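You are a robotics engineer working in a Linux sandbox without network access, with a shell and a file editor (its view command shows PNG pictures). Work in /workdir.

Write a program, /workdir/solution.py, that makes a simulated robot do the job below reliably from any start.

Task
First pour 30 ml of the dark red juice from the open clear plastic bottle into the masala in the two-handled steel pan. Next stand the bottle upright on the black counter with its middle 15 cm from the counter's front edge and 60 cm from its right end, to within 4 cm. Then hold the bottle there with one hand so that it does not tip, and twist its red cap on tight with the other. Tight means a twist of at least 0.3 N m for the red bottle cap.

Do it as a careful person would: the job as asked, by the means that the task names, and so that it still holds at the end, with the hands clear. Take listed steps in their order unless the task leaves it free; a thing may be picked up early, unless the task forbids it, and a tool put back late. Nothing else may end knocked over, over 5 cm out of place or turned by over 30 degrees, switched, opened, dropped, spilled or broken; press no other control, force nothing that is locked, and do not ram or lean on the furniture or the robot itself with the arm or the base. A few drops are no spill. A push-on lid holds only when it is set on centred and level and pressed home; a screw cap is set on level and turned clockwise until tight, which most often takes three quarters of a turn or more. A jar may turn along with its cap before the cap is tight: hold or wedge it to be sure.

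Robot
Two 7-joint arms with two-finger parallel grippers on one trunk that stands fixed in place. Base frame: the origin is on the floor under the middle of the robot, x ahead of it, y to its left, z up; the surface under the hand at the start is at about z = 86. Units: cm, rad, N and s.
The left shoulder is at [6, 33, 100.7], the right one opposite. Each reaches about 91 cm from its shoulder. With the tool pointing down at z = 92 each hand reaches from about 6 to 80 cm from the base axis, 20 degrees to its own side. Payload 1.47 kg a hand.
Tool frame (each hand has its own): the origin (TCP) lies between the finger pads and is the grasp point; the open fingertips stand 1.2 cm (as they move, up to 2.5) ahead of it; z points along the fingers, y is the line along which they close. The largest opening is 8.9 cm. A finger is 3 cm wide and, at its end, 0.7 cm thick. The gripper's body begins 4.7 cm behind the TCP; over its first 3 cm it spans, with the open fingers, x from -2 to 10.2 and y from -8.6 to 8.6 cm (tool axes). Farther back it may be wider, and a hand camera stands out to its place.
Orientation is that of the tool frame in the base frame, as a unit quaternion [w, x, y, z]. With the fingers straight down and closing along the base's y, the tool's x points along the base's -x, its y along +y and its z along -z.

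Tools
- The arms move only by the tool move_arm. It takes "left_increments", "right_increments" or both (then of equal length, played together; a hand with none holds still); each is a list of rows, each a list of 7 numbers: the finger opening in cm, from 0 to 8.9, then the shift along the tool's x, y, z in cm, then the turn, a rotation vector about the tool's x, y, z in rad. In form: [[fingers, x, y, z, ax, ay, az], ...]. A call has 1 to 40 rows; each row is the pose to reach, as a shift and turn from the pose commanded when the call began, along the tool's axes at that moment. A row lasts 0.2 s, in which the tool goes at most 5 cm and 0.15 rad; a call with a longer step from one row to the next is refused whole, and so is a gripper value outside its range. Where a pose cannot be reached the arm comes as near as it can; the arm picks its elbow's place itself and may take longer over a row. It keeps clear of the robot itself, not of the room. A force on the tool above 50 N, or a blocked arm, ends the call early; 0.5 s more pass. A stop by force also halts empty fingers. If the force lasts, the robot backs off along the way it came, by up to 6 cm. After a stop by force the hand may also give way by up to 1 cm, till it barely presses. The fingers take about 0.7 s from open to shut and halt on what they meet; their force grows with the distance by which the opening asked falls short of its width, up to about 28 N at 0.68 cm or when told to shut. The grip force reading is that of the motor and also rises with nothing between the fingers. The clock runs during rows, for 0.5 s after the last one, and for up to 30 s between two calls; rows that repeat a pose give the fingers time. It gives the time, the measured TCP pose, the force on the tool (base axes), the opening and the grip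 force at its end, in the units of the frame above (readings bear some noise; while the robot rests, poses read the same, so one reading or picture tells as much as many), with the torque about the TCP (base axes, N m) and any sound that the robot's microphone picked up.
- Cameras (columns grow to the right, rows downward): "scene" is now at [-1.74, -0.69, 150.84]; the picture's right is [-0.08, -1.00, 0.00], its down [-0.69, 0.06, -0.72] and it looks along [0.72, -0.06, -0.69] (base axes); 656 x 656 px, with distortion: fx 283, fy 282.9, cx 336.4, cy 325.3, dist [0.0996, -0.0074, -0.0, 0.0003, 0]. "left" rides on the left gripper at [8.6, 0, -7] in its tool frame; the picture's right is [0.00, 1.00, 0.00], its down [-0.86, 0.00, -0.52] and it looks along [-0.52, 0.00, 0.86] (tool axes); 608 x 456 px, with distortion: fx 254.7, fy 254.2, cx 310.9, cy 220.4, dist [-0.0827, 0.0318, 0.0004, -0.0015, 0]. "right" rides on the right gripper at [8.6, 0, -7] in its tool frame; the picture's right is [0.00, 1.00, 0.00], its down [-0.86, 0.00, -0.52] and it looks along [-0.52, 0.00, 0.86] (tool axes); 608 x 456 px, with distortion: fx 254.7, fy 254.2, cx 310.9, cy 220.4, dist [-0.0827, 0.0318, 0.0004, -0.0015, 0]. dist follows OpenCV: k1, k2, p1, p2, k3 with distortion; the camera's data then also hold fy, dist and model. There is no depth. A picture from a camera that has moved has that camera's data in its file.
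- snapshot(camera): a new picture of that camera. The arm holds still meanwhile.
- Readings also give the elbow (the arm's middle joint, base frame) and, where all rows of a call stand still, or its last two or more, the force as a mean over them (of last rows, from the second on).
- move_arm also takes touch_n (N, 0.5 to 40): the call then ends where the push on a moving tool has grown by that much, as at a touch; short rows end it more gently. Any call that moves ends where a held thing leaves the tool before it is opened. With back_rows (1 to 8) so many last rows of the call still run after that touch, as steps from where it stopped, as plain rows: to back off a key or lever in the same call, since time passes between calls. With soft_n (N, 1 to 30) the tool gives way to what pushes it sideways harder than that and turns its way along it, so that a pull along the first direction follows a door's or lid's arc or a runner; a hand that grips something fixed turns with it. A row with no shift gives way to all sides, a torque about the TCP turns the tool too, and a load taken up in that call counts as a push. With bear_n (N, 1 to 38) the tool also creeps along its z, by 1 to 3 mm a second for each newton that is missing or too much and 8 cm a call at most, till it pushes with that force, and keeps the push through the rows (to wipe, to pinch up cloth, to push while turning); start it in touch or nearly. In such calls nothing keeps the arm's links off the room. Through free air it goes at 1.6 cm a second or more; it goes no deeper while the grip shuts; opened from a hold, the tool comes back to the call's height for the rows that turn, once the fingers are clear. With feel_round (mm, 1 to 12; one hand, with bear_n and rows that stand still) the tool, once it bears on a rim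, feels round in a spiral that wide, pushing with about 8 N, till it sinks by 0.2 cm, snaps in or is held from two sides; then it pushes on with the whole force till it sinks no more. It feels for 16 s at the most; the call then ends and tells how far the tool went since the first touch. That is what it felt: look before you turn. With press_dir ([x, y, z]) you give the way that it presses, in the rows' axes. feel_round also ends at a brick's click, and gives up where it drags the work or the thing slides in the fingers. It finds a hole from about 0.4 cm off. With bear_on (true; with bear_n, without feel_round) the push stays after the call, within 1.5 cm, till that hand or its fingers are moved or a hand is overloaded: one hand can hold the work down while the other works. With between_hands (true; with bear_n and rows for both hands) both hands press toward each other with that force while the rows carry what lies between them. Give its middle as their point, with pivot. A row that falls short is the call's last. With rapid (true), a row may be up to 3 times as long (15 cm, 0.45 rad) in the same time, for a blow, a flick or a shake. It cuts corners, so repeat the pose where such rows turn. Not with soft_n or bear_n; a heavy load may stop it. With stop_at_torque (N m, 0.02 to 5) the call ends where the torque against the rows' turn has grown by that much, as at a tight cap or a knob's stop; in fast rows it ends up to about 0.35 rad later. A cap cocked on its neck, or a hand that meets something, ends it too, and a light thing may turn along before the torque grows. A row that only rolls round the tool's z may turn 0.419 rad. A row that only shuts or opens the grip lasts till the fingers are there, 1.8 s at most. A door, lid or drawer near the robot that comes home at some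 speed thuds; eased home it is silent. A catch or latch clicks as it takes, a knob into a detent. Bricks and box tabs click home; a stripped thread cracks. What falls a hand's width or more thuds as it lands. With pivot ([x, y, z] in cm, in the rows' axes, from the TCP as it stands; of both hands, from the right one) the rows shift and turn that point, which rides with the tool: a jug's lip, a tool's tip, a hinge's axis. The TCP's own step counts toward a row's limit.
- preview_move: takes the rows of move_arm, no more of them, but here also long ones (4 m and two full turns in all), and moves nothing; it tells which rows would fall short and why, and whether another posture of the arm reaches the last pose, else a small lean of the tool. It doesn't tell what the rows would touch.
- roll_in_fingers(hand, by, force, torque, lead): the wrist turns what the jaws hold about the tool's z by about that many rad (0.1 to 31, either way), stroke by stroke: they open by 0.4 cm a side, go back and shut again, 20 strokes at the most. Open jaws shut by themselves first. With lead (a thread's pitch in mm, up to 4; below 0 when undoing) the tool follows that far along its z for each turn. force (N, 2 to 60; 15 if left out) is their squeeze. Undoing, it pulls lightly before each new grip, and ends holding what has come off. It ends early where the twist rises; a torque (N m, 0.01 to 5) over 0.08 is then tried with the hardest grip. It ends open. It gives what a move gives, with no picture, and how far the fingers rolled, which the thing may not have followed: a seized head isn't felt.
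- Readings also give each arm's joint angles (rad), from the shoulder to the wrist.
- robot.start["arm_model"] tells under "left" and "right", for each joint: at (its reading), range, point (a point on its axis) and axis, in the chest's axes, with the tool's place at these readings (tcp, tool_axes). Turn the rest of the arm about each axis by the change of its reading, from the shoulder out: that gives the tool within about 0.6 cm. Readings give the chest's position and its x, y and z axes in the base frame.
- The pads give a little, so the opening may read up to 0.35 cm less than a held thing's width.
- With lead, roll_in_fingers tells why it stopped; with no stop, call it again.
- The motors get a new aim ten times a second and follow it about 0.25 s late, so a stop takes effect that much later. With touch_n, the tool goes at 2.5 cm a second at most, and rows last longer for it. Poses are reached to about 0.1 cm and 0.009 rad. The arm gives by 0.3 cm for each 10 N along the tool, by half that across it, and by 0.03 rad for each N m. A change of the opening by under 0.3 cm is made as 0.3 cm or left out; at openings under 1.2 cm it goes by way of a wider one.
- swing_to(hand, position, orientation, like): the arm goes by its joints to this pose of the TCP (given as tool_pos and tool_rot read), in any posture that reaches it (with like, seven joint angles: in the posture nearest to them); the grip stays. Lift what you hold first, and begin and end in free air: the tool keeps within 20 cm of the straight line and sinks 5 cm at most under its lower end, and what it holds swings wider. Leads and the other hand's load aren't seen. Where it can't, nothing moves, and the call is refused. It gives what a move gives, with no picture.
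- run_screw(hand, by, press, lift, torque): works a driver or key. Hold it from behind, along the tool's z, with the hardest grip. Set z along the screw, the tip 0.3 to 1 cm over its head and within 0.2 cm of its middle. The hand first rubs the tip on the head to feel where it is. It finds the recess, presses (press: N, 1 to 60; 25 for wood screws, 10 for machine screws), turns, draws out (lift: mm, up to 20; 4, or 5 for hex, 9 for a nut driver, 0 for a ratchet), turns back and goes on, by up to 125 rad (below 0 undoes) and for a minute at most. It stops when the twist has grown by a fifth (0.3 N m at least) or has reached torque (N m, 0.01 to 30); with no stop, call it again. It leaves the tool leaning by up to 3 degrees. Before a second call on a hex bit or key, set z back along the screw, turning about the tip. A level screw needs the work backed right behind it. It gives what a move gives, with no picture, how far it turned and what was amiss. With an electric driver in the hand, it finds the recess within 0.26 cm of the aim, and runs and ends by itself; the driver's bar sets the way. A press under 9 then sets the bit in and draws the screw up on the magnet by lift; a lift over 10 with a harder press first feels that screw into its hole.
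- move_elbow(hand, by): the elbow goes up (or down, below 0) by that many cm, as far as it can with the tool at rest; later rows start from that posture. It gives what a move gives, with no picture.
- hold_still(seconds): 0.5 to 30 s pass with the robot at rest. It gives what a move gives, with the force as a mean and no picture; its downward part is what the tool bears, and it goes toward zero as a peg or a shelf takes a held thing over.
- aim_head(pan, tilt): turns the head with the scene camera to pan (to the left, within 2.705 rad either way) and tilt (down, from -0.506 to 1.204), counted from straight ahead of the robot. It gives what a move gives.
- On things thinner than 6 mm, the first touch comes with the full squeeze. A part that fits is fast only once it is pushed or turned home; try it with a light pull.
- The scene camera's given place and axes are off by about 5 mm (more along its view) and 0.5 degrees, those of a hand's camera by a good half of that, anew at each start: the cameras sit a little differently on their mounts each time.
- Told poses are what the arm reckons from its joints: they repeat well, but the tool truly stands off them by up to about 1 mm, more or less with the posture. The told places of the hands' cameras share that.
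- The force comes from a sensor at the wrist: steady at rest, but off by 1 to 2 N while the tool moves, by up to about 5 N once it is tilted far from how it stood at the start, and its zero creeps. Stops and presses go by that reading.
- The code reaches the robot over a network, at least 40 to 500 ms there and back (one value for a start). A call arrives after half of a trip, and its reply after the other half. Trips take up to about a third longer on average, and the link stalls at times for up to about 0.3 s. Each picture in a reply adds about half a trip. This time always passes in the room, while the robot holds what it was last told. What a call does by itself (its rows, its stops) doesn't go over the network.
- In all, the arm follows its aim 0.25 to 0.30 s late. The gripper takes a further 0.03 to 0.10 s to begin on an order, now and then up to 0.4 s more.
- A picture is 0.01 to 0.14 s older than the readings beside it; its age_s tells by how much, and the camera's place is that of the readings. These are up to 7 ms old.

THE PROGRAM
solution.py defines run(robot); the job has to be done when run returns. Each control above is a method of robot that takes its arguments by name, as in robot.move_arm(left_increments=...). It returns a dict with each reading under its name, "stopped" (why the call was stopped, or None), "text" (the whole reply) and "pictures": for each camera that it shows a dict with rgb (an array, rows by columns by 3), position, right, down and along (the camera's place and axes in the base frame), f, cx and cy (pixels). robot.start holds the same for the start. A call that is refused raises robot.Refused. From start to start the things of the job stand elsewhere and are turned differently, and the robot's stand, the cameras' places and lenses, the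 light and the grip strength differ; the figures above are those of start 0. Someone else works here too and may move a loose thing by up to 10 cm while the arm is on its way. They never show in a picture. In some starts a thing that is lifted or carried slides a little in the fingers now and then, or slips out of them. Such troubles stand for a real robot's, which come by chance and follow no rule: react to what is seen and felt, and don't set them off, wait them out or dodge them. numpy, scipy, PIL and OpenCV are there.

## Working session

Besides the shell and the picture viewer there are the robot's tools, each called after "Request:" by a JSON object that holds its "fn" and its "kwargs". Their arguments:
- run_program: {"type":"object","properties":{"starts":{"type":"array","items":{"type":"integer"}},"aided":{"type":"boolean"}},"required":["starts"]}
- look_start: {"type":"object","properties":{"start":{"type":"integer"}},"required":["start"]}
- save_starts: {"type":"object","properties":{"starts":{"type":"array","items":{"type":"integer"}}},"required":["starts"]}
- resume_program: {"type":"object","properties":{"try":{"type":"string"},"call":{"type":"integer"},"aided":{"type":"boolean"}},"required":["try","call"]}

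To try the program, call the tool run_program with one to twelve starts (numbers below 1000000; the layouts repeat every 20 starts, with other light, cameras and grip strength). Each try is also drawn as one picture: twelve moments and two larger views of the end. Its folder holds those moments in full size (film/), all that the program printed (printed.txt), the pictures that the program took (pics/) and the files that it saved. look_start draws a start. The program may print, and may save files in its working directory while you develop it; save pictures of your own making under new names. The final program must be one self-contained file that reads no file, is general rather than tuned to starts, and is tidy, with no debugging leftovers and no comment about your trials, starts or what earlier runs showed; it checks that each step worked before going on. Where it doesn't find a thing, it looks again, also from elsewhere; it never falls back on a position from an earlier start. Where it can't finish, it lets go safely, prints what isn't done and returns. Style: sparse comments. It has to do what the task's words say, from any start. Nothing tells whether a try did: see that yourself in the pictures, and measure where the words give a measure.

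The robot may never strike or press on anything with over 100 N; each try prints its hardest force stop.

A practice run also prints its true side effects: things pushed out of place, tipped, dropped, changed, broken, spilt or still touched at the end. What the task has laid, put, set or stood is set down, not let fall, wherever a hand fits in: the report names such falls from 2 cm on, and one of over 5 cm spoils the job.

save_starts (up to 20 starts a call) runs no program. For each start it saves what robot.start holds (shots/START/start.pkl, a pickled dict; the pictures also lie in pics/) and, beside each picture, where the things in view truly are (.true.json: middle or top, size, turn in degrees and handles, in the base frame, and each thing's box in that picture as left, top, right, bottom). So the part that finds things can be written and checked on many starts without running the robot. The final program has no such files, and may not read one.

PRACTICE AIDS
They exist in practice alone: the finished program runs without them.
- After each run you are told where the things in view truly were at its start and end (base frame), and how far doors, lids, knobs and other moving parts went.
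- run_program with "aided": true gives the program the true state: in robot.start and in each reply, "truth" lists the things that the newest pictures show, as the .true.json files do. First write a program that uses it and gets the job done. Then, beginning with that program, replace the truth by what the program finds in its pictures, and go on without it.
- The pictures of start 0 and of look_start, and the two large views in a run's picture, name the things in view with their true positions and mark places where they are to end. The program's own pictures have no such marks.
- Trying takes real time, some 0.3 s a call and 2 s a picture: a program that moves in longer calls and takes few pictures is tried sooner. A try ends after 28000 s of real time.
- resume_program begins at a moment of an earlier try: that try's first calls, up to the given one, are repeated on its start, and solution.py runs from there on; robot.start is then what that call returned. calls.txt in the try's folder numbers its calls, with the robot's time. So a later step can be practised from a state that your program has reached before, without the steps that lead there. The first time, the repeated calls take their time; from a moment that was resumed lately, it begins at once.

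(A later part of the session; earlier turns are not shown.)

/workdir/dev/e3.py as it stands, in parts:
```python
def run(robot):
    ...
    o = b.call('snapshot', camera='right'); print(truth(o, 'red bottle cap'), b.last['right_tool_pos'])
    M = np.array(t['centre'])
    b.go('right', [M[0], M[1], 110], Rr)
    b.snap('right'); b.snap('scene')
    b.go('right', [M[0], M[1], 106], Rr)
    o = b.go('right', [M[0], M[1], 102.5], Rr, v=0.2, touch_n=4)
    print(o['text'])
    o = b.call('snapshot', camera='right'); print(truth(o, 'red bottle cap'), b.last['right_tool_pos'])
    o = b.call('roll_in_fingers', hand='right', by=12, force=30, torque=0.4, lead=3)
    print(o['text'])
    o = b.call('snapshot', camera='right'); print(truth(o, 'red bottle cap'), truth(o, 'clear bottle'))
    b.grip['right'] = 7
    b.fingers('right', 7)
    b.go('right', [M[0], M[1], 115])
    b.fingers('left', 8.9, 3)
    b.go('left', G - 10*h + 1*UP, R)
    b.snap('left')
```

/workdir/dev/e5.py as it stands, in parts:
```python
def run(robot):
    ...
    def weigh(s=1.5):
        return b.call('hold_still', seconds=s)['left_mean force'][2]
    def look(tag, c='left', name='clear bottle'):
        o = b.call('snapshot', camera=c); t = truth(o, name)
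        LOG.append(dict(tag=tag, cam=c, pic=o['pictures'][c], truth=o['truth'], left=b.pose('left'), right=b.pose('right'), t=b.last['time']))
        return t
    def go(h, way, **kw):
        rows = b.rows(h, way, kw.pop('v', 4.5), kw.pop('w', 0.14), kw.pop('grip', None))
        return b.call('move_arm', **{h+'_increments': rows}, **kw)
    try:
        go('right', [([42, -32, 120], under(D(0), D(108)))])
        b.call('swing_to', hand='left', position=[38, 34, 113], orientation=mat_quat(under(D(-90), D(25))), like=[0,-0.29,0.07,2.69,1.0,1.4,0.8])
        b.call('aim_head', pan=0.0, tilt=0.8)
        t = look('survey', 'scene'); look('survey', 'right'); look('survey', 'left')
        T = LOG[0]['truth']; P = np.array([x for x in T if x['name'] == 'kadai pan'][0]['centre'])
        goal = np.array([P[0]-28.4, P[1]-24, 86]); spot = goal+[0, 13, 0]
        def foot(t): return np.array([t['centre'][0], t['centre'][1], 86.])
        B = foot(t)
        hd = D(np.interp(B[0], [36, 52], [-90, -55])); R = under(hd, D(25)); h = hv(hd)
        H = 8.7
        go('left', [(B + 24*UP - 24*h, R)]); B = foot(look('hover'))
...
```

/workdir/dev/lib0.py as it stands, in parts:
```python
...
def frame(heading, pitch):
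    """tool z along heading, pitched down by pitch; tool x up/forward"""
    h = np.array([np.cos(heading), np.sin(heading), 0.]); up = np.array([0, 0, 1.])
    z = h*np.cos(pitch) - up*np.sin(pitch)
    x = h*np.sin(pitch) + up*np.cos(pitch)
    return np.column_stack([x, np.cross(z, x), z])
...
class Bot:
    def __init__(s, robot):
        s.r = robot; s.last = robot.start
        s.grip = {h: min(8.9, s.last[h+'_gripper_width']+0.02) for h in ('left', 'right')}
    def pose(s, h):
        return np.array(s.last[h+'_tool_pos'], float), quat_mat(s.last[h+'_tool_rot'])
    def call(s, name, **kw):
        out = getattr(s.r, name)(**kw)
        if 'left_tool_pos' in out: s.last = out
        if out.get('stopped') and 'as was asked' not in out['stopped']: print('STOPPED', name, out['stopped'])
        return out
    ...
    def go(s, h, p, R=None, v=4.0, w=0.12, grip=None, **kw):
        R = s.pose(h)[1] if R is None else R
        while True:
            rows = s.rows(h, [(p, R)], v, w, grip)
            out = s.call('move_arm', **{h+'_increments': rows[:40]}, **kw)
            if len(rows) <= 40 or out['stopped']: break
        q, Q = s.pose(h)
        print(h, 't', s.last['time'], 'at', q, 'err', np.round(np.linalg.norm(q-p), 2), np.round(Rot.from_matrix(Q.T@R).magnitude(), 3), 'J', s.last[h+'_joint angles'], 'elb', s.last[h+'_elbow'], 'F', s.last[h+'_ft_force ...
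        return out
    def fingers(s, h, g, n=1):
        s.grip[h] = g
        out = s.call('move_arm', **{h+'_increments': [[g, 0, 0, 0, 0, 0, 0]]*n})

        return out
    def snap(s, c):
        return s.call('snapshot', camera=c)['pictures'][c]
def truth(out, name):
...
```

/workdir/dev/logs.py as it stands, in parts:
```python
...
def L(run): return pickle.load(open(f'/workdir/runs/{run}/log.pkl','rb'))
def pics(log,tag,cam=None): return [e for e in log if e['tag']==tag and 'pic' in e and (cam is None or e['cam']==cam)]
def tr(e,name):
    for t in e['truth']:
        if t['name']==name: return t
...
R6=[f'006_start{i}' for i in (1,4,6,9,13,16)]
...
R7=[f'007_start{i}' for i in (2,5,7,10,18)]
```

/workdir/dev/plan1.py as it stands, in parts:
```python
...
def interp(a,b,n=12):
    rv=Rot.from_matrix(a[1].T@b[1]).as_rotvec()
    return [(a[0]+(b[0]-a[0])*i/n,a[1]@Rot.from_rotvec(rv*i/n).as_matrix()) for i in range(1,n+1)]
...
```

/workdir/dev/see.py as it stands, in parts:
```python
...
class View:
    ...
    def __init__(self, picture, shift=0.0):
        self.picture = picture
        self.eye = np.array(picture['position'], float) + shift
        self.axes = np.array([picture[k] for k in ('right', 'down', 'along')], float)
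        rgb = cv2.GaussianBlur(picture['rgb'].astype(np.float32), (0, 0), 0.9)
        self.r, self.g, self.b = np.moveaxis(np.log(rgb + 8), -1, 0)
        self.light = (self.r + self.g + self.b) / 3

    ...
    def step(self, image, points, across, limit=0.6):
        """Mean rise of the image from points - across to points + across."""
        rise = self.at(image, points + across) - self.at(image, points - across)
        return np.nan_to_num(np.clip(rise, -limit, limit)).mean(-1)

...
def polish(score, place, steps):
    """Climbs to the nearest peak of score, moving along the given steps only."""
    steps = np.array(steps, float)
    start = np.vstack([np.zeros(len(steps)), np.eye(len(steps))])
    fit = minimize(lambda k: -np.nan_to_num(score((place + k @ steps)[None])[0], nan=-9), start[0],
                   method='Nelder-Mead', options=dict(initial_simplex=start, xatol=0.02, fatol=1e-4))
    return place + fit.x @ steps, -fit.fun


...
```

```bash
cd /workdir/dev; cat > main.py <<'E'
"""Pours 30 ml of juice into the pan, stands the bottle on its place and screws the cap on.

The left hand handles the bottle, the right hand the cap. Lengths are in cm.
"""
import cv2
import numpy as np
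from scipy.ndimage import gaussian_filter1d, map_coordinates
from scipy.optimize import minimize
from scipy.spatial.transform import Rotation

UP = np.array([0.0, 0.0, 1.0])
COUNTER = 86.0
FROM_FRONT, FROM_END = 15.0, 60.0
AMOUNT, TWIST = 30.0, 0.42

BOTTLE_R, BOTTLE_H, BORE_AREA, LABEL_EDGE = 3.6, 16.3, 38.5, 6.7
CAP_R, CAP_H = 2.0, 1.8
PAN_R, PAN_H = 10.2, 7.0

OPEN, CARRY_GRIP, CAP_OPEN = 8.9, 5.8, 6.5
GRIP_HEIGHT, GRIP_PITCH, CAP_REACH = 8.7, 25, 1.8
STAND_HEADING, POUR_HEADING = -70, -45

# The level that stays in the bottle after it has been held at a tilt (degrees) for POUR_TIME.
LEVELS_LEFT = (0.4, 0.5, 0.6, 0.7, 0.8, 0.9, 1.0, 1.1, 1.3, 2.0, 4.0)
TILTS = (107.5, 105.3, 103.9, 102.7, 101.7, 100.8, 99.9, 99.0, 97.4, 92.5, 82.0)
POUR_TIME = 8

# Place, heading and pitch of the right hand for a view of the counter.
LOOKOUTS = (((42, -32, 120), 0, 108), ((48, -12, 126), 20, 92), ((38, -42, 128), -20, 105))


class Unfinished(Exception):
    pass


class Dropped(Unfinished):
    pass


# Geometry

def way(angle):
    angle = np.asarray(angle, float)
    return np.stack([np.cos(angle), np.sin(angle), 0 * angle], -1)


def toward(degrees):
    return way(np.radians(degrees))


def circle(count):
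    return way(np.linspace(0, 2 * np.pi, count, endpoint=False))


def disc(radius, height):
    return np.vstack([radius * circle(12), radius / 2 * circle(6)]) + height * UP


def grid(xs, ys, z):
    x, y = np.meshgrid(xs, ys, indexing='ij')
    return np.stack([x.ravel(), y.ravel(), np.full(x.size, z)], -1)


def around(centre, reach, step):
    steps = np.arange(-reach, reach + 1e-6, step)
    return grid(centre[0] + steps, centre[1] + steps, centre[2])


def at_height(place, z):
    return np.array([place[0], place[1], z])


def apart(a, b):
    return float(np.hypot(a[0] - b[0], a[1] - b[1]))


def tool(heading, pitch):
    """Fingers along heading, pitched down (degrees), with the camera under or behind them."""
    pitch = np.radians(pitch)
    z = np.cos(pitch) * toward(heading) - np.sin(pitch) * UP
    x = -np.sin(pitch) * toward(heading) - np.cos(pitch) * UP
    return np.column_stack([x, np.cross(z, x), z])


def grip_pose(foot, heading, back=0.5, lift=0.0):
    return at_height(foot, COUNTER + GRIP_HEIGHT + lift) - back * toward(heading), tool(heading, GRIP_PITCH)


def pour_pose(pan, tilt):
    """The bottle's lip stays over the pan's middle and comes down as the bottle tilts."""
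    ahead, mouthward = toward(POUR_HEADING), toward(POUR_HEADING + 90)
    turn = Rotation.from_rotvec(-np.radians(tilt) * ahead).as_matrix()
    lip = (BOTTLE_H - GRIP_HEIGHT) * UP + 1.5 * mouthward + 0.8 * ahead
    height = PAN_H + 10.5 + 14 * max(0, 1 - tilt / 80)
    return pan + height * UP - mouthward - turn @ lip, turn @ tool(POUR_HEADING, GRIP_PITCH)


def tilt_for(level):
    return float(np.interp(level, LEVELS_LEFT, TILTS))


# Seeing

class View:
    """A picture whose colours (as logarithms) are looked up at points of the room."""

    def __init__(self, picture):
        self.picture = picture
        self.eye = np.array(picture['position'], float)
        self.axes = np.array([picture[k] for k in ('right', 'down', 'along')], float)
        rgb = cv2.GaussianBlur(picture['rgb'].astype(np.float32), (0, 0), 0.9)
        self.r, self.g, self.b = np.moveaxis(np.log(rgb + 8), -1, 0)
        self.light = (self.r + self.g + self.b) / 3
        self.redness = rgb[..., 0] - rgb[..., 1]

    def at(self, image, points):
        p = self.picture
        d = (points - self.eye) @ self.axes.T
        depth = np.maximum(d[..., 2], 0.1)
        x, y = d[..., 0] / depth, d[..., 1] / depth
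        k1, k2, p1, p2, k3 = p['dist']
        r2 = np.minimum(x * x + y * y, 4.0)
        gain = 1 + r2 * (k1 + r2 * (k2 + r2 * k3))
        u = x * gain + 2 * p1 * x * y + p2 * (r2 + 2 * x * x)
        v = y * gain + p1 * (r2 + 2 * y * y) + 2 * p2 * x * y
        return map_coordinates(image, [p['fy'] * v + p['cy'], p['f'] * u + p['cx']], order=1, cval=np.nan)

    def mean(self, image, points):
        """Mean over the last axis of points; nan where many are out of the picture."""
        values = self.at(image, points)
        seen = np.isfinite(values).sum(-1)
        return np.where(seen > 0.6 * values.shape[-1], np.nansum(values, -1) / np.maximum(seen, 1), np.nan)

    def rise(self, image, points, across, limit=0.6):
        """Mean rise of the image from points - across to points + across."""
        rises = self.at(image, points + across) - self.at(image, points - across)
        return np.nan_to_num(np.clip(rises, -limit, limit)).mean(-1)

    def bearing(self, places):
        d = places - self.eye
        return np.arctan2(d[..., 1:2], d[..., 0:1])


def best(score, places):
    values = np.concatenate([score(part) for part in np.array_split(places, len(places) // 2000 + 1)])
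    values = np.nan_to_num(values, nan=-9)
    return places[np.argmax(values)].copy(), values.max()


def polish(score, place, steps):
    """Climbs to the nearest peak of score, along the given steps only."""
    simplex = np.vstack([np.zeros(len(steps)), np.eye(len(steps))])
    fit = minimize(lambda k: -score((place + k @ steps)[None])[0], simplex[0], method='Nelder-Mead',
                   options=dict(initial_simplex=simplex, xatol=0.02, fatol=1e-4))
    return place + fit.x @ steps, -fit.fun


def find_counter(view):
    """The dark top's front right corner, as x, y and turn."""
    def edges(corners, gap):
        corner = (corners * [1, 1, 0] + COUNTER * UP)[:, None]
        back, left = way(corners[:, 2:]), way(corners[:, 2:] + np.pi / 2)
        front = corner + np.linspace(2, 55, 40)[:, None] * left
        end = corner + np.linspace(2, 20, 20)[:, None] * back
        return -view.rise(view.light, front, gap * back), -view.rise(view.light, end, gap * left)

    corners = np.vstack([grid(np.arange(15, 45.0), np.arange(-80, -45.0), turn) for turn in np.linspace(-0.15, 0.15, 11)])
    corner, _ = best(lambda c: sum(edges(c, 1.0)), corners)
    corner, _ = polish(lambda c: sum(edges(c, 0.3)), corner, np.diag([0.4, 0.4, 0.01]))
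    return corner if np.min(edges(corner[None], 0.6)) > 0.25 else None


def find_pan(view, places):
    """A pool of orange masala inside a thin bright rim."""
    orange = np.minimum(view.r - view.b, 2 * (view.r - view.g))
    out = circle(48)

    def pool(p):
        middle = p[:, None] + 1.5 * way(view.bearing(p))
        return view.mean(orange, middle + disc(3.0, 2.3)) - view.mean(orange, p[:, None] + 16 * circle(12))

    def rim(p):
        ring = p[:, None] + PAN_R * out + PAN_H * UP
        return view.rise(view.light, ring - out / 2, out / 2, 0.4) - view.rise(view.light, ring + out / 2, out / 2, 0.4)

    place, _ = best(pool, places)
    place, sharpness = best(rim, around(place, 6, 0.4))
    return place if sharpness > 0.2 and pool(place[None])[0] > 0.55 else None


def find_cap(view, places):
    """A small bright red disc with nothing red round it."""
    red = view.r - (view.g + view.b) / 2

    def score(p):
        inside = view.at(red, p[:, None] + disc(1.3, CAP_H))
        outside = view.at(red, p[:, None] + 3.8 * circle(16) + CAP_H / 2 * UP)
        return np.percentile(inside, 25, axis=1) - np.percentile(outside, 80, axis=1)

    place, value = best(score, places)
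    return place if value > 0.75 else None


def fit_cap(view, middle, free=3):
    """The middle of an upright cap from its outline; with free=2 its height is taken as known."""
    strength = view.mean(view.redness, middle + disc(1.0, CAP_H / 2))
    if not strength > 25:
        return None
    red = view.redness / strength

    def outline(p, gap):
        far = way(view.bearing(p) + np.linspace(-1.4, 1.4, 30))
        near = way(view.bearing(p) + np.pi + np.linspace(-1.2, 1.2, 30))
        return -(view.rise(red, p[:, None] + (CAP_R - 0.08) * far + CAP_H / 2 * UP, gap * far, 2)
                 + view.rise(red, p[:, None] + CAP_R * near - CAP_H / 2 * UP, gap * near, 2)) / 2

    for gap in (0.5, 0.12):
        middle, value = polish(lambda p: outline(p, gap), middle, gap * np.eye(3)[:free])
    return middle if value > 0.22 else None


def find_bottle(view, places):
    """A dull blue label over a clear waist over red juice."""
    blue, pink = view.b - view.r, view.r - view.g

    def band(p, heights, radius=BOTTLE_R):
        facing = way(view.bearing(p) + np.pi + np.linspace(-1.1, 1.1, 7))
        return np.concatenate([p[:, None] + radius * facing + z * UP for z in heights], 1)

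    def beside(p, heights):
        side = way(view.bearing(p) + np.pi / 2)
        return np.concatenate([p[:, None] + k * side + z * UP for z in heights for k in (-5.6, -4.8, 4.8, 5.6)], 1)

    def score(p):
        label = band(p, (7.2, 8.7, 10.2))
        label_blue, juice_pink = view.mean(blue, label), view.mean(pink, band(p, (0.5, 0.9, 1.3), 3.3))
        over_waist = label_blue - view.mean(blue, band(p, (4.5, 5.8)))
        floor = np.concatenate([beside(p, (0.5, 1.2)), band(p, (0,), 4.5)], 1)
        signs = np.clip([np.minimum(over_waist, 1.5 - 2 * over_waist),
                         label_blue - view.mean(blue, beside(p, (7.5, 10))),
                         juice_pink - view.mean(pink, floor),
                         juice_pink - view.mean(pink, label)], 1e-3, 0.5)
        return (signs.prod(0) ** 0.25 + signs.min(0)) / 2

    place, _ = best(score, places[np.hypot(*(places - view.eye)[:, :2].T) > 2 * BOTTLE_R])
    place, value = best(score, around(place, 1.2, 0.2))
    return place if value > 0.17 else None


def fit_bottle(view, foot, reach, with_height=False):
    """The standing bottle's foot from the label's lower edge, seen from close by and from below."""
    paleness = view.r + view.g - view.b

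    def edges(p, gap):
        bearing, edge = view.bearing(p), p[:, None] + LABEL_EDGE * UP
        far = edge + BOTTLE_R * way(bearing + np.linspace(-1.55, 1.55, 70))
        near = edge + BOTTLE_R * way(bearing + np.pi + np.linspace(-0.95, 0.95, 70))
        value = view.rise(paleness, far, -1.3 * gap * UP) + view.rise(paleness, near, -0.8 * gap * UP)
        if with_height:
            base = p[:, None] + 0.15 * UP + 3.4 * way(bearing + np.pi + np.linspace(-0.9, 0.9, 70))
            value = value + view.rise(view.r, base, 0.8 * gap * UP)
        return value

    heights = np.arange(-1.05, 1.06, 0.15) if with_height else [0.0]
    foot, _ = best(lambda p: edges(p, 0.25), np.vstack([around(foot + z * UP, reach, 0.3) for z in heights]))
    for gap in (0.2, 0.08):
        foot, value = polish(lambda p: edges(p, gap), foot, np.diag([0.3, 0.3, 0.1])[:2 + with_height])
    return foot if value > 0.3 + 0.3 * with_height else None


def juice_level(view, foot):
    """The height of the far edge of the juice's surface."""
    heights = np.arange(0.0, 3.2, 0.01)
    far = foot + 3.5 * way(view.bearing(foot) + np.linspace(-0.6, 0.6, 60))
    profile = np.sort(view.at(view.redness, far + heights[:, None, None] * UP), 1)[:, 6:-15].mean(1)
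    fall = -gaussian_filter1d(np.nan_to_num(profile), 3, order=1)
    peaks = np.flatnonzero((fall[1:-1] >= fall[:-2]) & (fall[1:-1] > fall[2:]) & (fall[1:-1] > 0.5 * fall.max())) + 1
    return heights[peaks[-1]] if len(peaks) and fall.max() > 0.05 else None


def shoulder_offset(view, foot):
    """The picture's sideways direction, and how far the bottle's shoulder lies along it from foot."""
    middle = foot + 12 * UP
    sight = (middle - view.eye) / np.linalg.norm(middle - view.eye)
    side = np.cross(UP, sight) / np.linalg.norm(sight[:2])
    rows = middle + np.linspace(-1.5, 2.5, 21)[:, None, None] * np.cross(sight, side)
    light = np.nan_to_num(view.at(view.light, rows + 0.02 * np.arange(-320, 321)[:, None] * side))
    rise = gaussian_filter1d(light, 4, order=1)
    shifts, halves = np.arange(-100, 101)[:, None], np.arange(100, 215)
    paired = np.minimum(rise[:, 320 + shifts - halves], -rise[:, 320 + shifts + halves]).max(2)
    score = gaussian_filter1d(np.tanh(paired / 0.04).mean(0), 2)
    return side, (0.02 * shifts[np.argmax(score), 0] if score.max() > 0.25 else None)


# Moving

class Rig:
    def __init__(self, robot):
        self.robot, self.readings = robot, robot.start

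    def call(self, name, **arguments):
        try:
            reply = getattr(self.robot, name)(**arguments)
        except self.robot.Refused as refusal:
            raise Unfinished(f'{name} was refused: {refusal}')
        if 'left_tool_pos' in reply:
            self.readings = reply
        return reply

    def wait(self, seconds):
        return self.call('hold_still', seconds=seconds)

    def look(self, camera):
        return View(self.call('snapshot', camera=camera)['pictures'][camera])


class Arm:
    def __init__(self, rig, side):
        self.rig, self.side = rig, side
        self.opening, self.least_width = OPEN, None

    @property
    def place(self):
        return np.array(self.rig.readings[self.side + '_tool_pos'], float)

    @property
    def axes(self):
        w, x, y, z = self.rig.readings[self.side + '_tool_rot']
        return Rotation.from_quat([x, y, z, w]).as_matrix()

    @property
    def width(self):
        return self.rig.readings[self.side + '_gripper_width']

    @property
    def holding(self):
        return self.least_width is not None

    def look(self):
        return self.rig.look(self.side)

    def play(self, poses, **options):
        place, axes = self.place, self.axes
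        rows = [[self.opening, *axes.T @ (p - place), *Rotation.from_matrix(axes.T @ r).as_rotvec()] for p, r in poses]
        reply = self.rig.call('move_arm', **{self.side + '_increments': np.round(rows, 5).tolist()}, **options)
        self.check_hold()
        return reply

    def check_hold(self):
        if self.holding and self.width < self.least_width:
            self.least_width = None
            raise Dropped(f'the {self.side} hand lost its hold')

    def move(self, *poses, step=4.5, turn=0.13, touch=None):
        """Goes through the poses in straight lines. With touch (N), tells whether it met something."""
        path, (place, axes) = [], (self.place, self.axes)
        for p, r in poses:
            spin = Rotation.from_matrix(axes.T @ r).as_rotvec()
            count = int(max(np.linalg.norm(p - place) / step, np.linalg.norm(spin) / turn)) + 1
            path += [(place + k * (p - place), axes @ Rotation.from_rotvec(k * spin).as_matrix())
                     for k in np.arange(1, count + 1) / count]
            place, axes = p, r
        for first in range(0, len(path), 40):
            stopped = self.play(path[first:first + 40], **({'touch_n': touch} if touch else {}))['stopped']
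            if stopped and touch:
                return True
            if stopped:
                raise Unfinished(f'the {self.side} arm was stopped: {stopped}')
        if np.linalg.norm(self.place - place) > 1.5 or Rotation.from_matrix(self.axes.T @ axes).magnitude() > 0.08:
            raise Unfinished(f'the {self.side} hand cannot reach {np.round(place)}')
        return False

    def go_to_height(self, z, **options):
        return self.move((at_height(self.place, z), self.axes), **options)

    def release(self, opening):
        self.opening, self.least_width = opening, None
        self.play([(self.place, self.axes)] * 2)

    def grip(self, opening, least_width):
        self.release(opening)
        self.least_width = least_width
        self.check_hold()


# The job

class Job:
    def __init__(self, robot):
        self.rig = Rig(robot)
        self.left, self.right = Arm(self.rig, 'left'), Arm(self.rig, 'right')
        self.to_do = ['pour the juice', 'stand the bottle on its place', 'screw the cap on']
        self.heading = -90
        self.at_bottle = self.carrying = False
        self.seen_counter = COUNTER

    def run(self):
        self.survey()
        self.pour()
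        self.to_do.pop(0)
        self.retry(self.take_cap)
        self.retry(self.stand_on_goal)
        self.to_do.pop(0)
        self.close_bottle()
        self.to_do.pop(0)

    def retry(self, step, *arguments):
        for _ in range(3):
            try:
                return step(*arguments)
            except Dropped as trouble:
                print(f'{trouble}; taking hold again')
                self.carrying = self.carrying and self.left.holding
        return step(*arguments)

    # Finding things

    def search(self, name, find, cameras=('scene', 'right')):
        for lookout in (None, *LOOKOUTS):
            if lookout:
                self.right_to(*lookout)
            for camera in cameras:
                place = find(self.rig.look(camera))
                if place is not None:
                    return place
        raise Unfinished(f'the {name} cannot be found')

    def right_to(self, place, heading, pitch):
        arm = self.right
        arm.move((at_height(arm.place, max(arm.place[2], 114)), arm.axes), (np.array(place, float), tool(heading, pitch)))

    def on_counter(self, depth, step):
        places = grid(np.arange(1, depth, step), np.arange(1, 115, step), 0)
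        return self.corner + places[:, :1] * self.inward + places[:, 1:2] * self.leftward

    def swing_left_aside(self):
        x, y, z, w = Rotation.from_matrix(tool(-90, GRIP_PITCH)).as_quat().tolist()
        self.rig.call('swing_to', hand='left', position=[38, 36, 114], orientation=[w, x, y, z],
                      like=[0, -0.29, 0.07, 2.69, 1.0, 1.4, 0.8])

    def survey(self):
        self.right_to(*LOOKOUTS[0])
        self.swing_left_aside()
        self.rig.call('aim_head', pan=0.0, tilt=0.8)
        x, y, turn = self.search("counter's corner", find_counter, ['right'])
        self.corner, self.inward, self.leftward = np.array([x, y, COUNTER]), way(turn), way(turn + np.pi / 2)
        self.goal = self.corner + FROM_FRONT * self.inward + FROM_END * self.leftward
        self.gauge_spot = self.goal + 13 * self.leftward
        self.pan = self.search_pan()
        self.bottle = self.search_bottle()

    def search_pan(self):
        return self.search('pan', lambda view: find_pan(view, self.on_counter(62, 1.5)))

    def search_bottle(self):
        return self.search('bottle', lambda view: find_bottle(view, self.on_counter(42, 1.0)), ['scene', 'left', 'right'])

    # The bottle

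    def bottle_in_jaws(self, view):
        """The foot of the bottle, if it stands between the open fingers."""
        expected = at_height(self.left.place + 0.9 * toward(self.heading), self.seen_counter)
        foot = fit_bottle(view, expected, 2.1, with_height=self.seen_counter == COUNTER)
        if foot is not None and abs((foot - expected) @ toward(self.heading + 90)) < 1.5:
            return foot
        return None

    def leave_bottle(self):
        arm = self.left
        if self.at_bottle:
            arm.move((arm.place - 9 * toward(self.heading), arm.axes), step=2.5)
            self.at_bottle = False
        arm.go_to_height(max(arm.place[2], COUNTER + 28))

    def approach_bottle(self):
        """Closes in by stages, and begins anew if the bottle isn't where it was last seen."""
        for _ in range(6):
            self.leave_bottle()
            self.heading = np.interp(self.bottle[0], [36, 52], [-90, -55])
            self.left.move(grip_pose(self.bottle, self.heading, 26, 19.3))
            for back, lift in ((25, 14), (16, 2.3), (8, 0)):
                self.left.move(grip_pose(self.bottle, self.heading, back, lift))
                view = self.left.look()
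                seen = find_bottle(view, around(self.bottle, 13, 1.0))
                if seen is None:
                    self.leave_bottle()
                    self.swing_left_aside()
                    self.bottle = self.search_bottle()
                    break
                shift, self.bottle = apart(seen, self.bottle), seen
                if shift > 3.5:
                    break
            else:
                foot = fit_bottle(view, self.bottle, 1.5, with_height=True)
                if foot is not None and apart(foot, self.bottle) < 2.5:
                    self.bottle = at_height(foot, COUNTER)
                self.at_bottle = True
                self.left.move(grip_pose(self.bottle, self.heading), step=2.5)
                foot = self.bottle_in_jaws(self.left.look())
                if foot is not None:
                    return foot
        raise Unfinished('the bottle cannot be reached')

    def grasp_bottle(self, opening=CARRY_GRIP):
        if self.left.opening != OPEN:
            self.left.release(OPEN)
            self.rig.wait(1.5)
        foot = self.bottle_in_jaws(self.left.look()) if self.at_bottle else None
        self.bottle = at_height(self.approach_bottle() if foot is None else foot, COUNTER)
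        self.left.move(grip_pose(self.bottle, self.heading), step=1.0)
        self.left.grip(opening, max(opening + 0.12, 4.5))

    def lift_bottle(self, lift):
        self.grasp_bottle()
        self.carrying = True
        self.left.move(grip_pose(self.bottle, self.heading, lift=1.5), step=0.8)
        self.left.move(grip_pose(self.bottle, self.heading, lift=lift))

    def set_down(self, foot):
        """Carries the bottle over foot, lowers it till it stands, and opens the fingers round it."""
        arm, self.heading, self.bottle = self.left, STAND_HEADING, foot
        lift = min(arm.place[2] - COUNTER - GRIP_HEIGHT, 14)
        arm.move(grip_pose(foot, self.heading, lift=lift), grip_pose(foot, self.heading, lift=min(lift, 4)))
        lowest = grip_pose(foot, self.heading, lift=-1.6)
        if not arm.move(lowest, step=0.4, touch=2.5):
            raise Unfinished('the bottle did not meet the counter')
        if arm.place[2] > COUNTER + GRIP_HEIGHT + 0.4:
            arm.move(lowest, step=0.3, touch=4)
        arm.release(OPEN)
        self.carrying = False
        arm.move(grip_pose(foot, self.heading), step=1.0)

    def move_bottle(self, foot, lift):
        self.lift_bottle(lift)
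        self.set_down(foot)

    # Pouring

    def read_level(self):
        """Reads the level till the juice has settled and two readings agree."""
        levels = []
        for _ in range(6):
            self.rig.wait(2)
            view = self.left.look()
            foot = self.bottle_in_jaws(view)
            if foot is None:
                raise Dropped('the bottle is not between the fingers')
            self.seen_counter = foot[2]
            level = juice_level(view, self.bottle_in_jaws(view))
            if level is not None:
                levels.append(level)
            if len(levels) > 1 and abs(levels[-1] - levels[-2]) < 0.025:
                return np.mean(levels[-2:])
        if not levels:
            raise Unfinished('the level of the juice cannot be read')
        return np.median(levels)

    def gauge(self, move_first):
        if move_first:
            self.move_bottle(self.gauge_spot, 8)
        return self.read_level()

    def tilt(self):
        upright = tool(POUR_HEADING, GRIP_PITCH).T @ UP
        return float(np.degrees(np.arccos((self.left.axes @ upright)[2])))

    def pour_once(self, tilt):
        """Holds the bottle over the pan at this tilt, and tells the tilt that it truly had."""
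        arm = self.left
        self.lift_bottle(13)
        for _ in range(4):
            arm.move(pour_pose(self.pan, 0))
            last, self.pan = self.pan, self.search_pan()
            if apart(last, self.pan) < 2:
                break
        path = [pour_pose(self.pan, angle) for angle in (0, 20, 40, 60, 80) if angle < tilt - 10]
        try:
            arm.move(*path, pour_pose(self.pan, tilt - 10))
            arm.move(pour_pose(self.pan, tilt - 2), turn=0.04)
            arm.move(pour_pose(self.pan, tilt), turn=0.02)
            self.rig.wait(POUR_TIME)
            reached = self.tilt()
        finally:
            arm.move(*[pose for pose, angle in zip(path, (0, 20, 40, 60, 80)) if angle < self.tilt()][::-1] or path[:1])
        self.set_down(self.gauge_spot)
        return reached

    def pour(self):
        """Pours a little short, reads the level, and tops up."""
        self.retry(self.move_bottle, self.gauge_spot, 8)
        full = level = self.read_level()
        wanted = full - AMOUNT / BORE_AREA
        tilt = tilt_for(wanted + 3 / BORE_AREA)
        for _ in range(7):
            reached = self.retry(self.pour_once, tilt)
            level = self.read_level()
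            poured = (full - level) * BORE_AREA
            print(f'{poured:.1f} ml poured (tilt {reached:.1f}, level {full:.2f} to {level:.2f})')
            if poured > AMOUNT - 1.3:
                return
            tilt = reached + np.clip(tilt_for(wanted) - tilt_for(level), 0.3, 5)
        raise Unfinished(f'only {poured:.0f} ml came out')

    def stand_on_goal(self):
        for _ in range(3):
            self.move_bottle(self.goal - 0.5 * toward(STAND_HEADING), 4)
            self.rig.wait(1)
            foot = self.bottle_in_jaws(self.left.look())
            if foot is not None and apart(foot, self.goal) < 2:
                return
        raise Unfinished('the bottle does not stand on its place')

    # The cap

    def take_cap(self):
        """Grips the cap twice, crosswise, so that it sits on the tool's axis."""
        arm, low = self.right, COUNTER + CAP_H / 2 + CAP_REACH
        arm.opening = CAP_OPEN
        for _ in range(6):
            cap = self.search('cap', lambda view: find_cap(view, self.on_counter(45, 0.7)))
            self.right_to(at_height(cap, 114), -20, 90)
            for height in (102, 93):
                arm.move((at_height(cap, height), tool(-20, 90)))
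                view = arm.look()
                seen = find_cap(view, around(cap, 12, 0.5))
                seen = None if seen is None else fit_cap(view, seen + CAP_H / 2 * UP, free=2)
                if seen is None or apart(seen, cap) > 3.5:
                    break
                cap = at_height(seen, COUNTER)
            else:
                arm.move((at_height(cap, 93), tool(-20, 90)))
                if not arm.move((at_height(cap, low), tool(-20, 90)), step=0.5, touch=5):
                    break
            self.right_to(*LOOKOUTS[0])
        else:
            raise Unfinished('the cap cannot be reached')
        self.cap_place = cap
        arm.grip(3.4, 3.6)
        first, across = arm.place + CAP_REACH * arm.axes[:, 2], arm.axes[:, 1]
        arm.release(5.6)
        arm.move((at_height(first, low), tool(-110, 90)))
        arm.grip(0, 3.4)
        middle = arm.place + CAP_REACH * arm.axes[:, 2]
        middle = at_height(middle + across * ((first - middle) @ across), COUNTER + CAP_H / 2)
        seen = fit_cap(arm.look(), middle)
        if seen is None or np.linalg.norm(seen - middle) > 2:
            raise Dropped('the cap is not well between the fingers')
        self.camera_error = arm.axes.T @ (seen - middle)
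        arm.go_to_height(low + 1.5, step=0.8)
        arm.go_to_height(110)
        arm.move((at_height(self.goal - 20 * self.leftward, 112), tool(STAND_HEADING + 45, 90)))

    def cap_in_hand(self, view):
        """Where the cap's middle lies in the tool's frame."""
        arm = self.right
        seen = fit_cap(view, arm.place + arm.axes @ (self.camera_error + CAP_REACH * UP))
        if seen is None:
            raise Unfinished('the cap is not level in the fingers')
        return arm.axes.T @ (seen - arm.place) - self.camera_error

    def find_neck(self):
        """Sights the held bottle from two sides, crosswise, with the cap over it."""
        arm = self.right
        foot = at_height(self.left.place + 0.9 * toward(self.heading), COUNTER)
        for heading in (self.heading + 90, self.heading):
            for _ in range(3):
                arm.move((foot + (BOTTLE_H + 6.7) * UP, tool(heading, 90)))
                view = arm.look()
                view.eye -= arm.axes @ self.camera_error
                side, offset = shoulder_offset(view, foot)
                if offset is not None:
                    foot = foot + offset * side
                    if abs(offset) < 0.3:
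                        break
        return foot + BOTTLE_H * UP

    def seat_cap(self, neck):
        """Lowers the cap on the neck, and tells how far it has sunk over it."""
        arm, axes = self.right, tool(self.heading, 90)
        held = self.cap_in_hand(arm.look())

        def pose(sunk):
            return neck + (CAP_H / 2 - sunk) * UP - axes @ held, axes

        arm.move(pose(-1.0))
        arm.move(pose(-0.6))
        arm.move(pose(2.0), step=0.2, touch=4)
        sunk = pose(0)[0][2] - arm.place[2]
        print('held', held, 'neck', neck, 'sunk', sunk)
        return sunk

    def close_bottle(self):
        arm = self.right
        self.grasp_bottle(opening=0)
        neck = self.find_neck()
        self.seat_cap(neck)
        arm.least_width = None
        reply = self.rig.call('roll_in_fingers', hand='right', by=14, force=30, torque=TWIST, lead=3)
        print(reply['text'])

    # The end

    def hands_clear(self):
        """Puts down what is still held and draws both hands back."""
        for step in (self.clear_right, self.clear_left):
            try:
                step()
            except Unfinished as trouble:
                print(f'While drawing back: {trouble}')

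    def clear_right(self):
        arm = self.right
        if arm.holding:
            self.right_to(at_height(self.cap_place, 114), -60, 90)
            arm.go_to_height(93)
            arm.go_to_height(88, step=0.4, touch=3)
        arm.release(CAP_OPEN)
        self.right_to(*LOOKOUTS[0])

    def clear_left(self):
        if self.carrying and self.left.holding:
            self.set_down(self.gauge_spot)
        self.left.release(OPEN)
        self.leave_bottle()


def run(robot):
    job = Job(robot)
    try:
        job.run()
    except Unfinished as trouble:
        print(f'Stopped: {trouble}. Not done: {", ".join(job.to_do)}.')
    job.hands_clear()
E
cat > foot.py <<'E'


_run = run
def run(robot):
    import pickle, traceback, inspect
    LOG = []
    class Spy:
        Refused = robot.Refused; start = robot.start
        def __getattr__(self, name):
            def call(**kw):
                out = getattr(robot, name)(**kw)
                where = '/'.join([f.function for f in inspect.stack(0)[1:9] if f.function not in ('call', 'play', 'look', 'run', 'retry', '<lambda>', '<module>', '<listcomp>')][:3][::-1])
                e = {k: v for k, v in out.items() if k not in ('pictures', 'text', 'arm_model')}
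                e.update(name=name, tag=where, kw={k: v for k, v in kw.items() if 'increments' not in k})
                if name == 'snapshot': e.update(cam=kw['camera'], pic=out['pictures'][kw['camera']])
                if name == 'roll_in_fingers' or 'feel_round' in kw or out.get('stopped'): e['text'] = out['text']
                LOG.append(e)
                return out
            return call
    try:
        _run(Spy())
    finally:
        pickle.dump(LOG, open('log.pkl', 'wb'))
E
cat > t_all.py <<'E'
from logs import *; from main import *
import main
np.set_printoptions(suppress=True,precision=2,linewidth=200)
def T(e,n):
    t=tr(e,n); return np.array([*t['centre'][:2],86.]) if t else np.full(3,np.nan)
def E(p,t): return None if p is None else (p-t)
for r in R6+R7:
    log=L(r); c=find_counter(View(pics(log,'survey','right')[0]['pic'])); G=grid(np.arange(c[0]+1,c[0]+42,1.),np.arange(c[1]+1,c[1]+115,1.),86)
    o=[]
    for tag,cam in (('survey','scene'),('survey','left'),('survey','right'),('pre','left'),('near','left')):
        e=pics(log,tag,cam)[0]; v=View(e['pic']); t=T(e,'clear bottle'); p=find_bottle(v,G)
        p2=find_bottle(v,G[np.linalg.norm(G-t,axis=1)>14])
        o.append(str(None if p is None else round(apart(p,t),1))+('' if p2 is None else '!'))
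    f=fit_bottle(v,p,1.5,True)
    lv=[]; Z=None
    for e in pics(log,'level'):
        v=View(e['pic']); t=T(e,'clear bottle')
        if Z is None: Z=fit_bottle(v,t+[.5,.5,0],2.1,True)[2]
        f2=fit_bottle(v,at_height(t+.5,Z),2.1); lv.append(juice_level(v,f2))
    print(r,o,'near fit',E(f,T(pics(log,'near')[0],'clear bottle')),np.array(lv))
E
python t_all.py 2>&1 | grep -v Warn
```

```text
006_start1 ['0.4', '1.0', '1.3!', '0.7', '0.1'] near fit [0.01 0.33 0.16] [1.54 1.39 1.29 1.26]
006_start4 ['0.5', '0.3', '0.4', '0.5', '0.5'] near fit [-0.39 -1.43 -0.52] [1.48 1.43 1.13 1.02]
006_start6 ['1.5', '0.4', '0.3!', '1.3', '0.4'] near fit [ 0.97 -1.72 -0.37] [1.54 1.53 1.41 1.31]
006_start9 ['1.7', '1.0', '0.5!', '2.2', '0.3'] near fit [ 0.16 -0.17  0.18] [1.59 1.52 1.26 1.09]
006_start13 ['0.5', '3.2', 'None', '1.0!', '0.8'] near fit [-0.05 -0.22  0.3 ] [1.71 1.68 1.61 1.58]
006_start16 ['0.3', '0.5', 'None', '0.5', '0.8'] near fit [ 0.11 -0.43 -0.16] [1.52 1.52 1.43 1.27]
007_start2 ['1.2', '0.7', '0.4', '0.5', '0.7'] near fit [-0.34  0.79 -0.07] [1.64 1.1  0.67 0.61 0.46]
007_start5 ['0.9', '0.1', '0.1', '0.3', '0.4'] near fit [-0.19  0.61  0.08] [1.4  1.04 0.8  0.77 0.42]
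007_start7 ['1.2', '0.4', '27.8!', '0.1!', '0.5'] near fit [ 0.42 -1.87 -0.64] [1.53 1.   0.94 0.88 0.62]
007_start10 ['0.8', '0.8', '0.3', '1.3', '1.2'] near fit [-0.57 -0.45  0.64] [3.05 3.   0.69 0.69 2.98]
007_start18 ['0.5', 'None', '26.7!', '0.2', '0.3'] near fit [-0.19  0.6  -0.21] [1.71 1.12 0.87 0.76 0.56]
```

```bash
cd /workdir/dev; python - <<'E'
s=open('main.py').read()
a=s.index('def juice_level'); b=s.index('def shoulder_offset')
s=s[:a]+'''def juice_level(view, foot):
    """The height of the far edge of the juice's surface: the uppermost place where the red ends."""
    heights = np.arange(0.0, 3.2, 0.01)
    far = foot + 3.5 * way(view.bearing(foot) + np.linspace(-0.9, 0.9, 90))
    red = np.nan_to_num(view.at(view.redness, far + heights[:, None, None] * UP))
    strips = red.reshape(len(heights), 9, 10).mean(2)
    fall = -np.median(gaussian_filter1d(strips, 5, axis=0, order=1), 1)
    peaks, _ = find_peaks(gaussian_filter1d(fall, 2), height=max(0.4 * fall.max(), 0.04))
    return heights[peaks[-1]] if len(peaks) else None


'''+s[b:]
s=s.replace("from scipy.spatial.transform","from scipy.signal import find_peaks\nfrom scipy.spatial.transform")
s=s.replace("""                foot = fit_bottle(view, self.bottle, 1.5, with_height=True)
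                if foot is not None and apart(foot, self.bottle) < 2.5:
                    self.bottle = at_height(foot, COUNTER)
                self.at_bottle = True
                self.left.move(grip_pose(self.bottle, self.heading), step=2.5)
""","""                foot, side = fit_bottle(view, self.bottle, 1.5, with_height=True), toward(self.heading + 90)
                if foot is not None and apart(foot, self.bottle) < 3:
                    self.bottle = self.bottle + side * ((foot - self.bottle) @ side)
                self.at_bottle = True
                self.left.move(grip_pose(self.bottle, self.heading, 6))
                self.left.move(grip_pose(self.bottle, self.heading, 1.3), step=2.0)
""").replace("""                self.left.move(grip_pose(self.bottle, self.heading, 6))
                self.left.move(grip_pose(self.bottle, self.heading, 1.3), step=2.0)
""","""                self.left.move(*[grip_pose(self.bottle, self.heading, back) for back in (6, 1.3)], step=2.0)
""")
a=s.index('    def gauge(self'); b=s.index('    def tilt(self')
s=s[:a]+s[b:]
open('main.py','w').write(s)
E
sed -i 's/E(f,T(pics(log,.near.)\[0\],.clear bottle.))/round(float((f-t0)@pics(log,"near")[0]["left"][1][:,1]),2),round(float((p-t0)@pics(log,"near")[0]["left"][1][:,1]),2)/; s/^    f=fit_bottle(v,p,1.5,True)/    f=fit_bottle(v,p,1.5,True); t0=t/' t_all.py; python t_all.py 2>&1 | grep -v Warn; cat main.py foot.py > ../solution.py
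```

```text
006_start1 ['0.4', '1.0', '1.3!', '0.7', '0.1'] near fit 0.11 -0.03 [1.55 1.4  1.29 1.27]
006_start4 ['0.5', '0.3', '0.4', '0.5', '0.5'] near fit -0.43 -0.44 [1.47 1.42 1.12 1.03]
006_start6 ['1.5', '0.4', '0.3!', '1.3', '0.4'] near fit -0.17 -0.16 [1.56 1.54 1.4  1.31]
006_start9 ['1.7', '1.0', '0.5!', '2.2', '0.3'] near fit 0.03 -0.08 [1.59 1.52 1.26 1.09]
006_start13 ['0.5', '3.2', 'None', '1.0!', '0.8'] near fit -0.07 -0.03 [1.7  1.69 1.62 1.59]
006_start16 ['0.3', '0.5', 'None', '0.5', '0.8'] near fit 0.11 0.4 [1.52 1.52 1.43 1.27]
007_start2 ['1.2', '0.7', '0.4', '0.5', '0.7'] near fit -0.29 0.15 [1.63 1.1  0.67 0.61 0.46]
007_start5 ['0.9', '0.1', '0.1', '0.3', '0.4'] near fit 0.06 0.08 [1.41 1.04 0.79 0.78 0.42]
007_start7 ['1.2', '0.4', '27.8!', '0.1!', '0.5'] near fit -0.1 -0.0 [1.52 1.   0.94 0.88 0.62]
007_start10 ['0.8', '0.8', '0.3', '1.3', '1.2'] near fit -0.57 -0.46 [1.51 2.98 2.96 2.98 2.97]
007_start18 ['0.5', 'None', '26.7!', '0.2', '0.3'] near fit 0.11 0.23 [1.73 1.13 0.89 0.77 0.57]
```

Request:
{"fn": "run_program", "kwargs": {"starts": [3,8,11], "aided": true}}

```text
start 3: the program ran to its end; ended at 216 s after 116 calls; force stops 0; side effects: none; picture: runs/008_start3/film.png
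truly, at the start (base frame, cm): clear bottle middle [45.0, 10.6, 94.1], turned 173.0 degrees; kadai pan middle [67.4, 16.0, 90.8], turned -90.0 degrees; granite counter top [38.0, 15.0, 86.0], turned -90.0 degrees; red bottle cap middle [38.0, -22.0, 86.9], turned -90.0 degrees
truly, at the end (base frame, cm): clear bottle middle [39.7, -8.8, 94.1], turned -175.0 degrees; kadai pan middle [67.4, 16.0, 90.8], turned -90.0 degrees; granite counter top [38.0, 15.0, 86.0], turned -90.0 degrees; red bottle cap middle [39.7, -8.8, 101.8], turned -46.0 degrees; cumin cup middle [56.3, -5.0, 88.5], turned -90.0 degrees; mustard cup middle [60.2, -0.1, 88.5], turned -90.0 degrees; garam masala cup middle [58.5, -10.8, 88.5], turned -90.0 degrees; spice box lid middle [57.6, -30.1, 87.4], turned -90.0 degrees; chilli cup middle [62.4, -5.9, 88.5], turned -90.0 degrees; round spice box middle [62.4, -5.9, 89.0], turned -90.0 degrees; cucumber middle [56.6, -48.7, 87.7], turned -83.0 degrees; coriander cup middle [66.3, -1.1, 88.5], turned -90.0 degrees; black pepper cup middle [64.6, -11.8, 88.4], turned -90.0 degrees; spice spoon middle [68.7, -8.1, 90.7], turned -110.0 degrees; turmeric cup middle [68.5, -6.9, 88.5], turned -90.0 degrees; yellow bottle cap middle [82.3, -27.0, 105.7], turned -15.0 degrees
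27.0 ml poured (tilt 100.8, level 1.60 to 0.90)
32.1 ml poured (tilt 101.5, level 1.60 to 0.76)
held [-0.08021817  0.0539384   1.75138449] neck [ 39.78557156  -8.80801959 102.3       ] sunk 1.0713844858877337
time: 202.1
left_tool_pos: [39.32, -7.53, 94.71]
left_tool_rot: [0.438, 0.485, 0.69, -0.311]
left_ft_force: [0.9, 1.0, 1.5]
left_mean force: [0.57, 0.97, 1.21]
left_torque: [0.19, 0.17, -0.1]
left_gripper_width: 5.93
left_gripper_force: 19.7
left_joint angles: [0.347, -0.075, 0.454, 2.456, 2.257, 0.529, 0.658]
left_elbow: [7.6, 30.0, 130.29]
right_tool_pos: [39.52, -8.67, 103.52]
right_tool_rot: [-0.001, 0.994, -0.108, -0.001]
right_ft_force: [-0.3, -0.2, 0.2]
right_mean force: [-0.04, -0.21, 0.06]
right_torque: [0.02, -0.04, -0.01]
right_gripper_width: 5.85
right_gripper_force: 0.2
right_joint angles: [1.012, -0.234, -0.347, 2.075, -0.079, 1.288, 0.913]
right_elbow: [6.52, -35.61, 130.3]
chest position: [-0.01, -0.0, 100.7]
chest axes: [[1.0, 0.0, 0.0], [0.0, 1.0, 0.0], [0.0, 0.0, 1.0]]
head pan, tilt: [-0.002, 0.799]
fingers rolled: 6.109
strokes: 4
stopped: the twist at the wrist rose to the torque asked for

start 8: the program ran to its end; ended at 215 s after 114 calls; force stops 0; side effects: none; picture: runs/008_start8/film.png
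truly, at the start (base frame, cm): clear bottle middle [46.0, 7.8, 94.1], turned -103.0 degrees; kadai pan middle [77.4, 21.0, 90.8], turned -90.0 degrees; granite counter top [48.0, 20.0, 86.0], turned -90.0 degrees; red bottle cap middle [48.0, -17.0, 86.9], turned -90.0 degrees
truly, at the end (base frame, cm): clear bottle middle [48.7, -2.1, 94.1], turned -115.0 degrees; kadai pan middle [77.4, 21.0, 90.8], turned -90.0 degrees; granite counter top [48.0, 20.0, 86.0], turned -90.0 degrees; red bottle cap middle [48.7, -2.1, 101.8], turned -44.0 degrees; cumin cup middle [66.3, 0.0, 88.5], turned -90.0 degrees; mustard cup middle [70.2, 4.9, 88.5], turned -90.0 degrees; garam masala cup middle [68.5, -5.8, 88.5], turned -90.0 degrees; chilli cup middle [72.4, -0.9, 88.5], turned -90.0 degrees; round spice box middle [72.4, -0.9, 89.0], turned -90.0 degrees; coriander cup middle [76.3, 3.9, 88.5], turned -90.0 degrees; black pepper cup middle [74.6, -6.8, 88.4], turned -90.0 degrees; spice spoon middle [78.7, -3.1, 90.7], turned -110.0 degrees; spice box lid middle [67.6, -25.1, 87.4], turned -90.0 degrees; cucumber middle [66.6, -43.7, 87.7], turned -83.0 degrees; turmeric cup middle [78.5, -1.9, 88.5], turned -90.0 degrees
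28.5 ml poured (tilt 100.0, level 1.67 to 0.93)
32.5 ml poured (tilt 100.6, level 1.67 to 0.83)
held [ 0.05130116 -0.05837519  2.71065064] neck [ 48.48645841  -2.17919845 102.3       ] sunk 1.080650641089619
time: 202.8
left_tool_pos: [48.53, -2.02, 94.71]
left_tool_rot: [0.438, 0.486, 0.691, -0.307]
left_ft_force: [0.4, -0.9, 0.2]
left_mean force: [0.08, -0.99, 0.19]
left_torque: [0.1, 0.03, 0.0]
left_gripper_width: 5.92
left_gripper_force: 18.8
left_joint angles: [0.23, 0.044, 0.304, 2.344, 1.923, 0.654, 0.782]
left_elbow: [11.8, 30.0, 129.68]
right_tool_pos: [48.56, -2.11, 104.57]
right_tool_rot: [-0.006, 0.997, -0.071, 0.005]
right_ft_force: [-0.2, 0.1, 0.3]
right_mean force: [-0.09, 0.19, 0.24]
right_torque: [-0.02, -0.04, 0.0]
right_gripper_width: 5.84
right_gripper_force: 0.1
right_joint angles: [2.653, -0.494, -1.723, 1.614, -0.494, 1.447, 1.112]
right_elbow: [21.3, -35.32, 126.1]
chest position: [-0.01, -0.0, 100.69]
chest axes: [[1.0, 0.0, 0.0], [0.0, 1.0, 0.0], [0.0, 0.0, 1.0]]
head pan, tilt: [-0.002, 0.799]
fingers rolled: 6.091
strokes: 4
stopped: the twist at the wrist rose to the torque asked for

start 11: the program ran to its end; ended at 211 s after 112 calls; force stops 0; side effects: none; picture: runs/008_start11/film.png
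truly, at the start (base frame, cm): clear bottle middle [43.3, 7.2, 94.1], turned -7.0 degrees; kadai pan middle [72.4, 21.0, 90.8], turned -90.0 degrees; granite counter top [43.0, 20.0, 86.0], turned -90.0 degrees; red bottle cap middle [43.0, -17.0, 86.9], turned -90.0 degrees; cumin cup middle [61.3, 0.0, 88.5], turned -90.0 degrees; garam masala cup middle [63.5, -5.8, 88.5], turned -90.0 degrees; spice box lid middle [62.6, -25.1, 87.4], turned -90.0 degrees; chilli cup middle [67.4, -0.9, 88.5], turned -90.0 degrees; mustard cup middle [65.2, 4.9, 88.5], turned -90.0 degrees; round spice box middle [67.4, -0.9, 89.0], turned -90.0 degrees; black pepper cup middle [69.6, -6.7, 88.4], turned -90.0 degrees
truly, at the end (base frame, cm): clear bottle middle [44.6, -1.9, 94.1], turned 3.0 degrees; kadai pan middle [72.4, 21.0, 90.8], turned -90.0 degrees; granite counter top [43.0, 20.0, 86.0], turned -90.0 degrees; red bottle cap middle [44.6, -1.9, 101.8], turned -44.0 degrees; cumin cup middle [61.3, 0.0, 88.5], turned -90.0 degrees; mustard cup middle [65.2, 4.9, 88.5], turned -90.0 degrees; garam masala cup middle [63.5, -5.8, 88.5], turned -90.0 degrees; chilli cup middle [67.4, -0.9, 88.5], turned -90.0 degrees; round spice box middle [67.4, -0.9, 89.0], turned -90.0 degrees; spice box lid middle [62.6, -25.1, 87.4], turned -90.0 degrees; cucumber middle [61.6, -43.7, 87.7], turned -83.0 degrees; coriander cup middle [71.3, 3.9, 88.5], turned -90.0 degrees; black pepper cup middle [69.6, -6.7, 88.4], turned -90.0 degrees; spice spoon middle [73.7, -3.1, 90.7], turned -110.0 degrees; turmeric cup middle [73.5, -1.9, 88.5], turned -90.0 degrees
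26.0 ml poured (tilt 101.0, level 1.58 to 0.91)
29.1 ml poured (tilt 101.6, level 1.58 to 0.83)
held [-0.09211267 -0.04346472  1.8321886 ] neck [ 44.61428529  -2.08322209 102.3       ] sunk 1.0821886015408069
time: 199.3
left_tool_pos: [44.32, -1.34, 94.76]
left_tool_rot: [0.443, 0.484, 0.689, -0.309]
left_ft_force: [-1.2, -0.7, -1.3]
left_mean force: [-1.29, -0.89, -1.36]
left_torque: [-0.19, -0.11, 0.17]
left_gripper_width: 5.93
left_gripper_force: 23.6
left_joint angles: [0.271, -0.082, 0.298, 2.484, 2.007, 0.67, 0.747]
left_elbow: [8.08, 30.8, 130.3]
right_tool_pos: [44.52, -1.97, 103.63]
right_tool_rot: [-0.003, 0.996, -0.087, 0.0]
right_ft_force: [0.2, 0.2, 0.3]
right_mean force: [0.18, 0.2, 0.25]
right_torque: [-0.03, 0.02, 0.0]
right_gripper_width: 5.85
right_gripper_force: 0.0
right_joint angles: [2.491, -0.374, -1.604, 1.77, -0.379, 1.37, 1.136]
right_elbow: [17.78, -35.42, 127.9]
chest position: [-0.01, 0.0, 100.72]
chest axes: [[1.0, 0.0, 0.0], [0.0, 1.0, 0.0], [0.0, 0.0, 1.0]]
head pan, tilt: [0.002, 0.799]
fingers rolled: 6.091
strokes: 4
stopped: the twist at the wrist rose to the torque asked for
```

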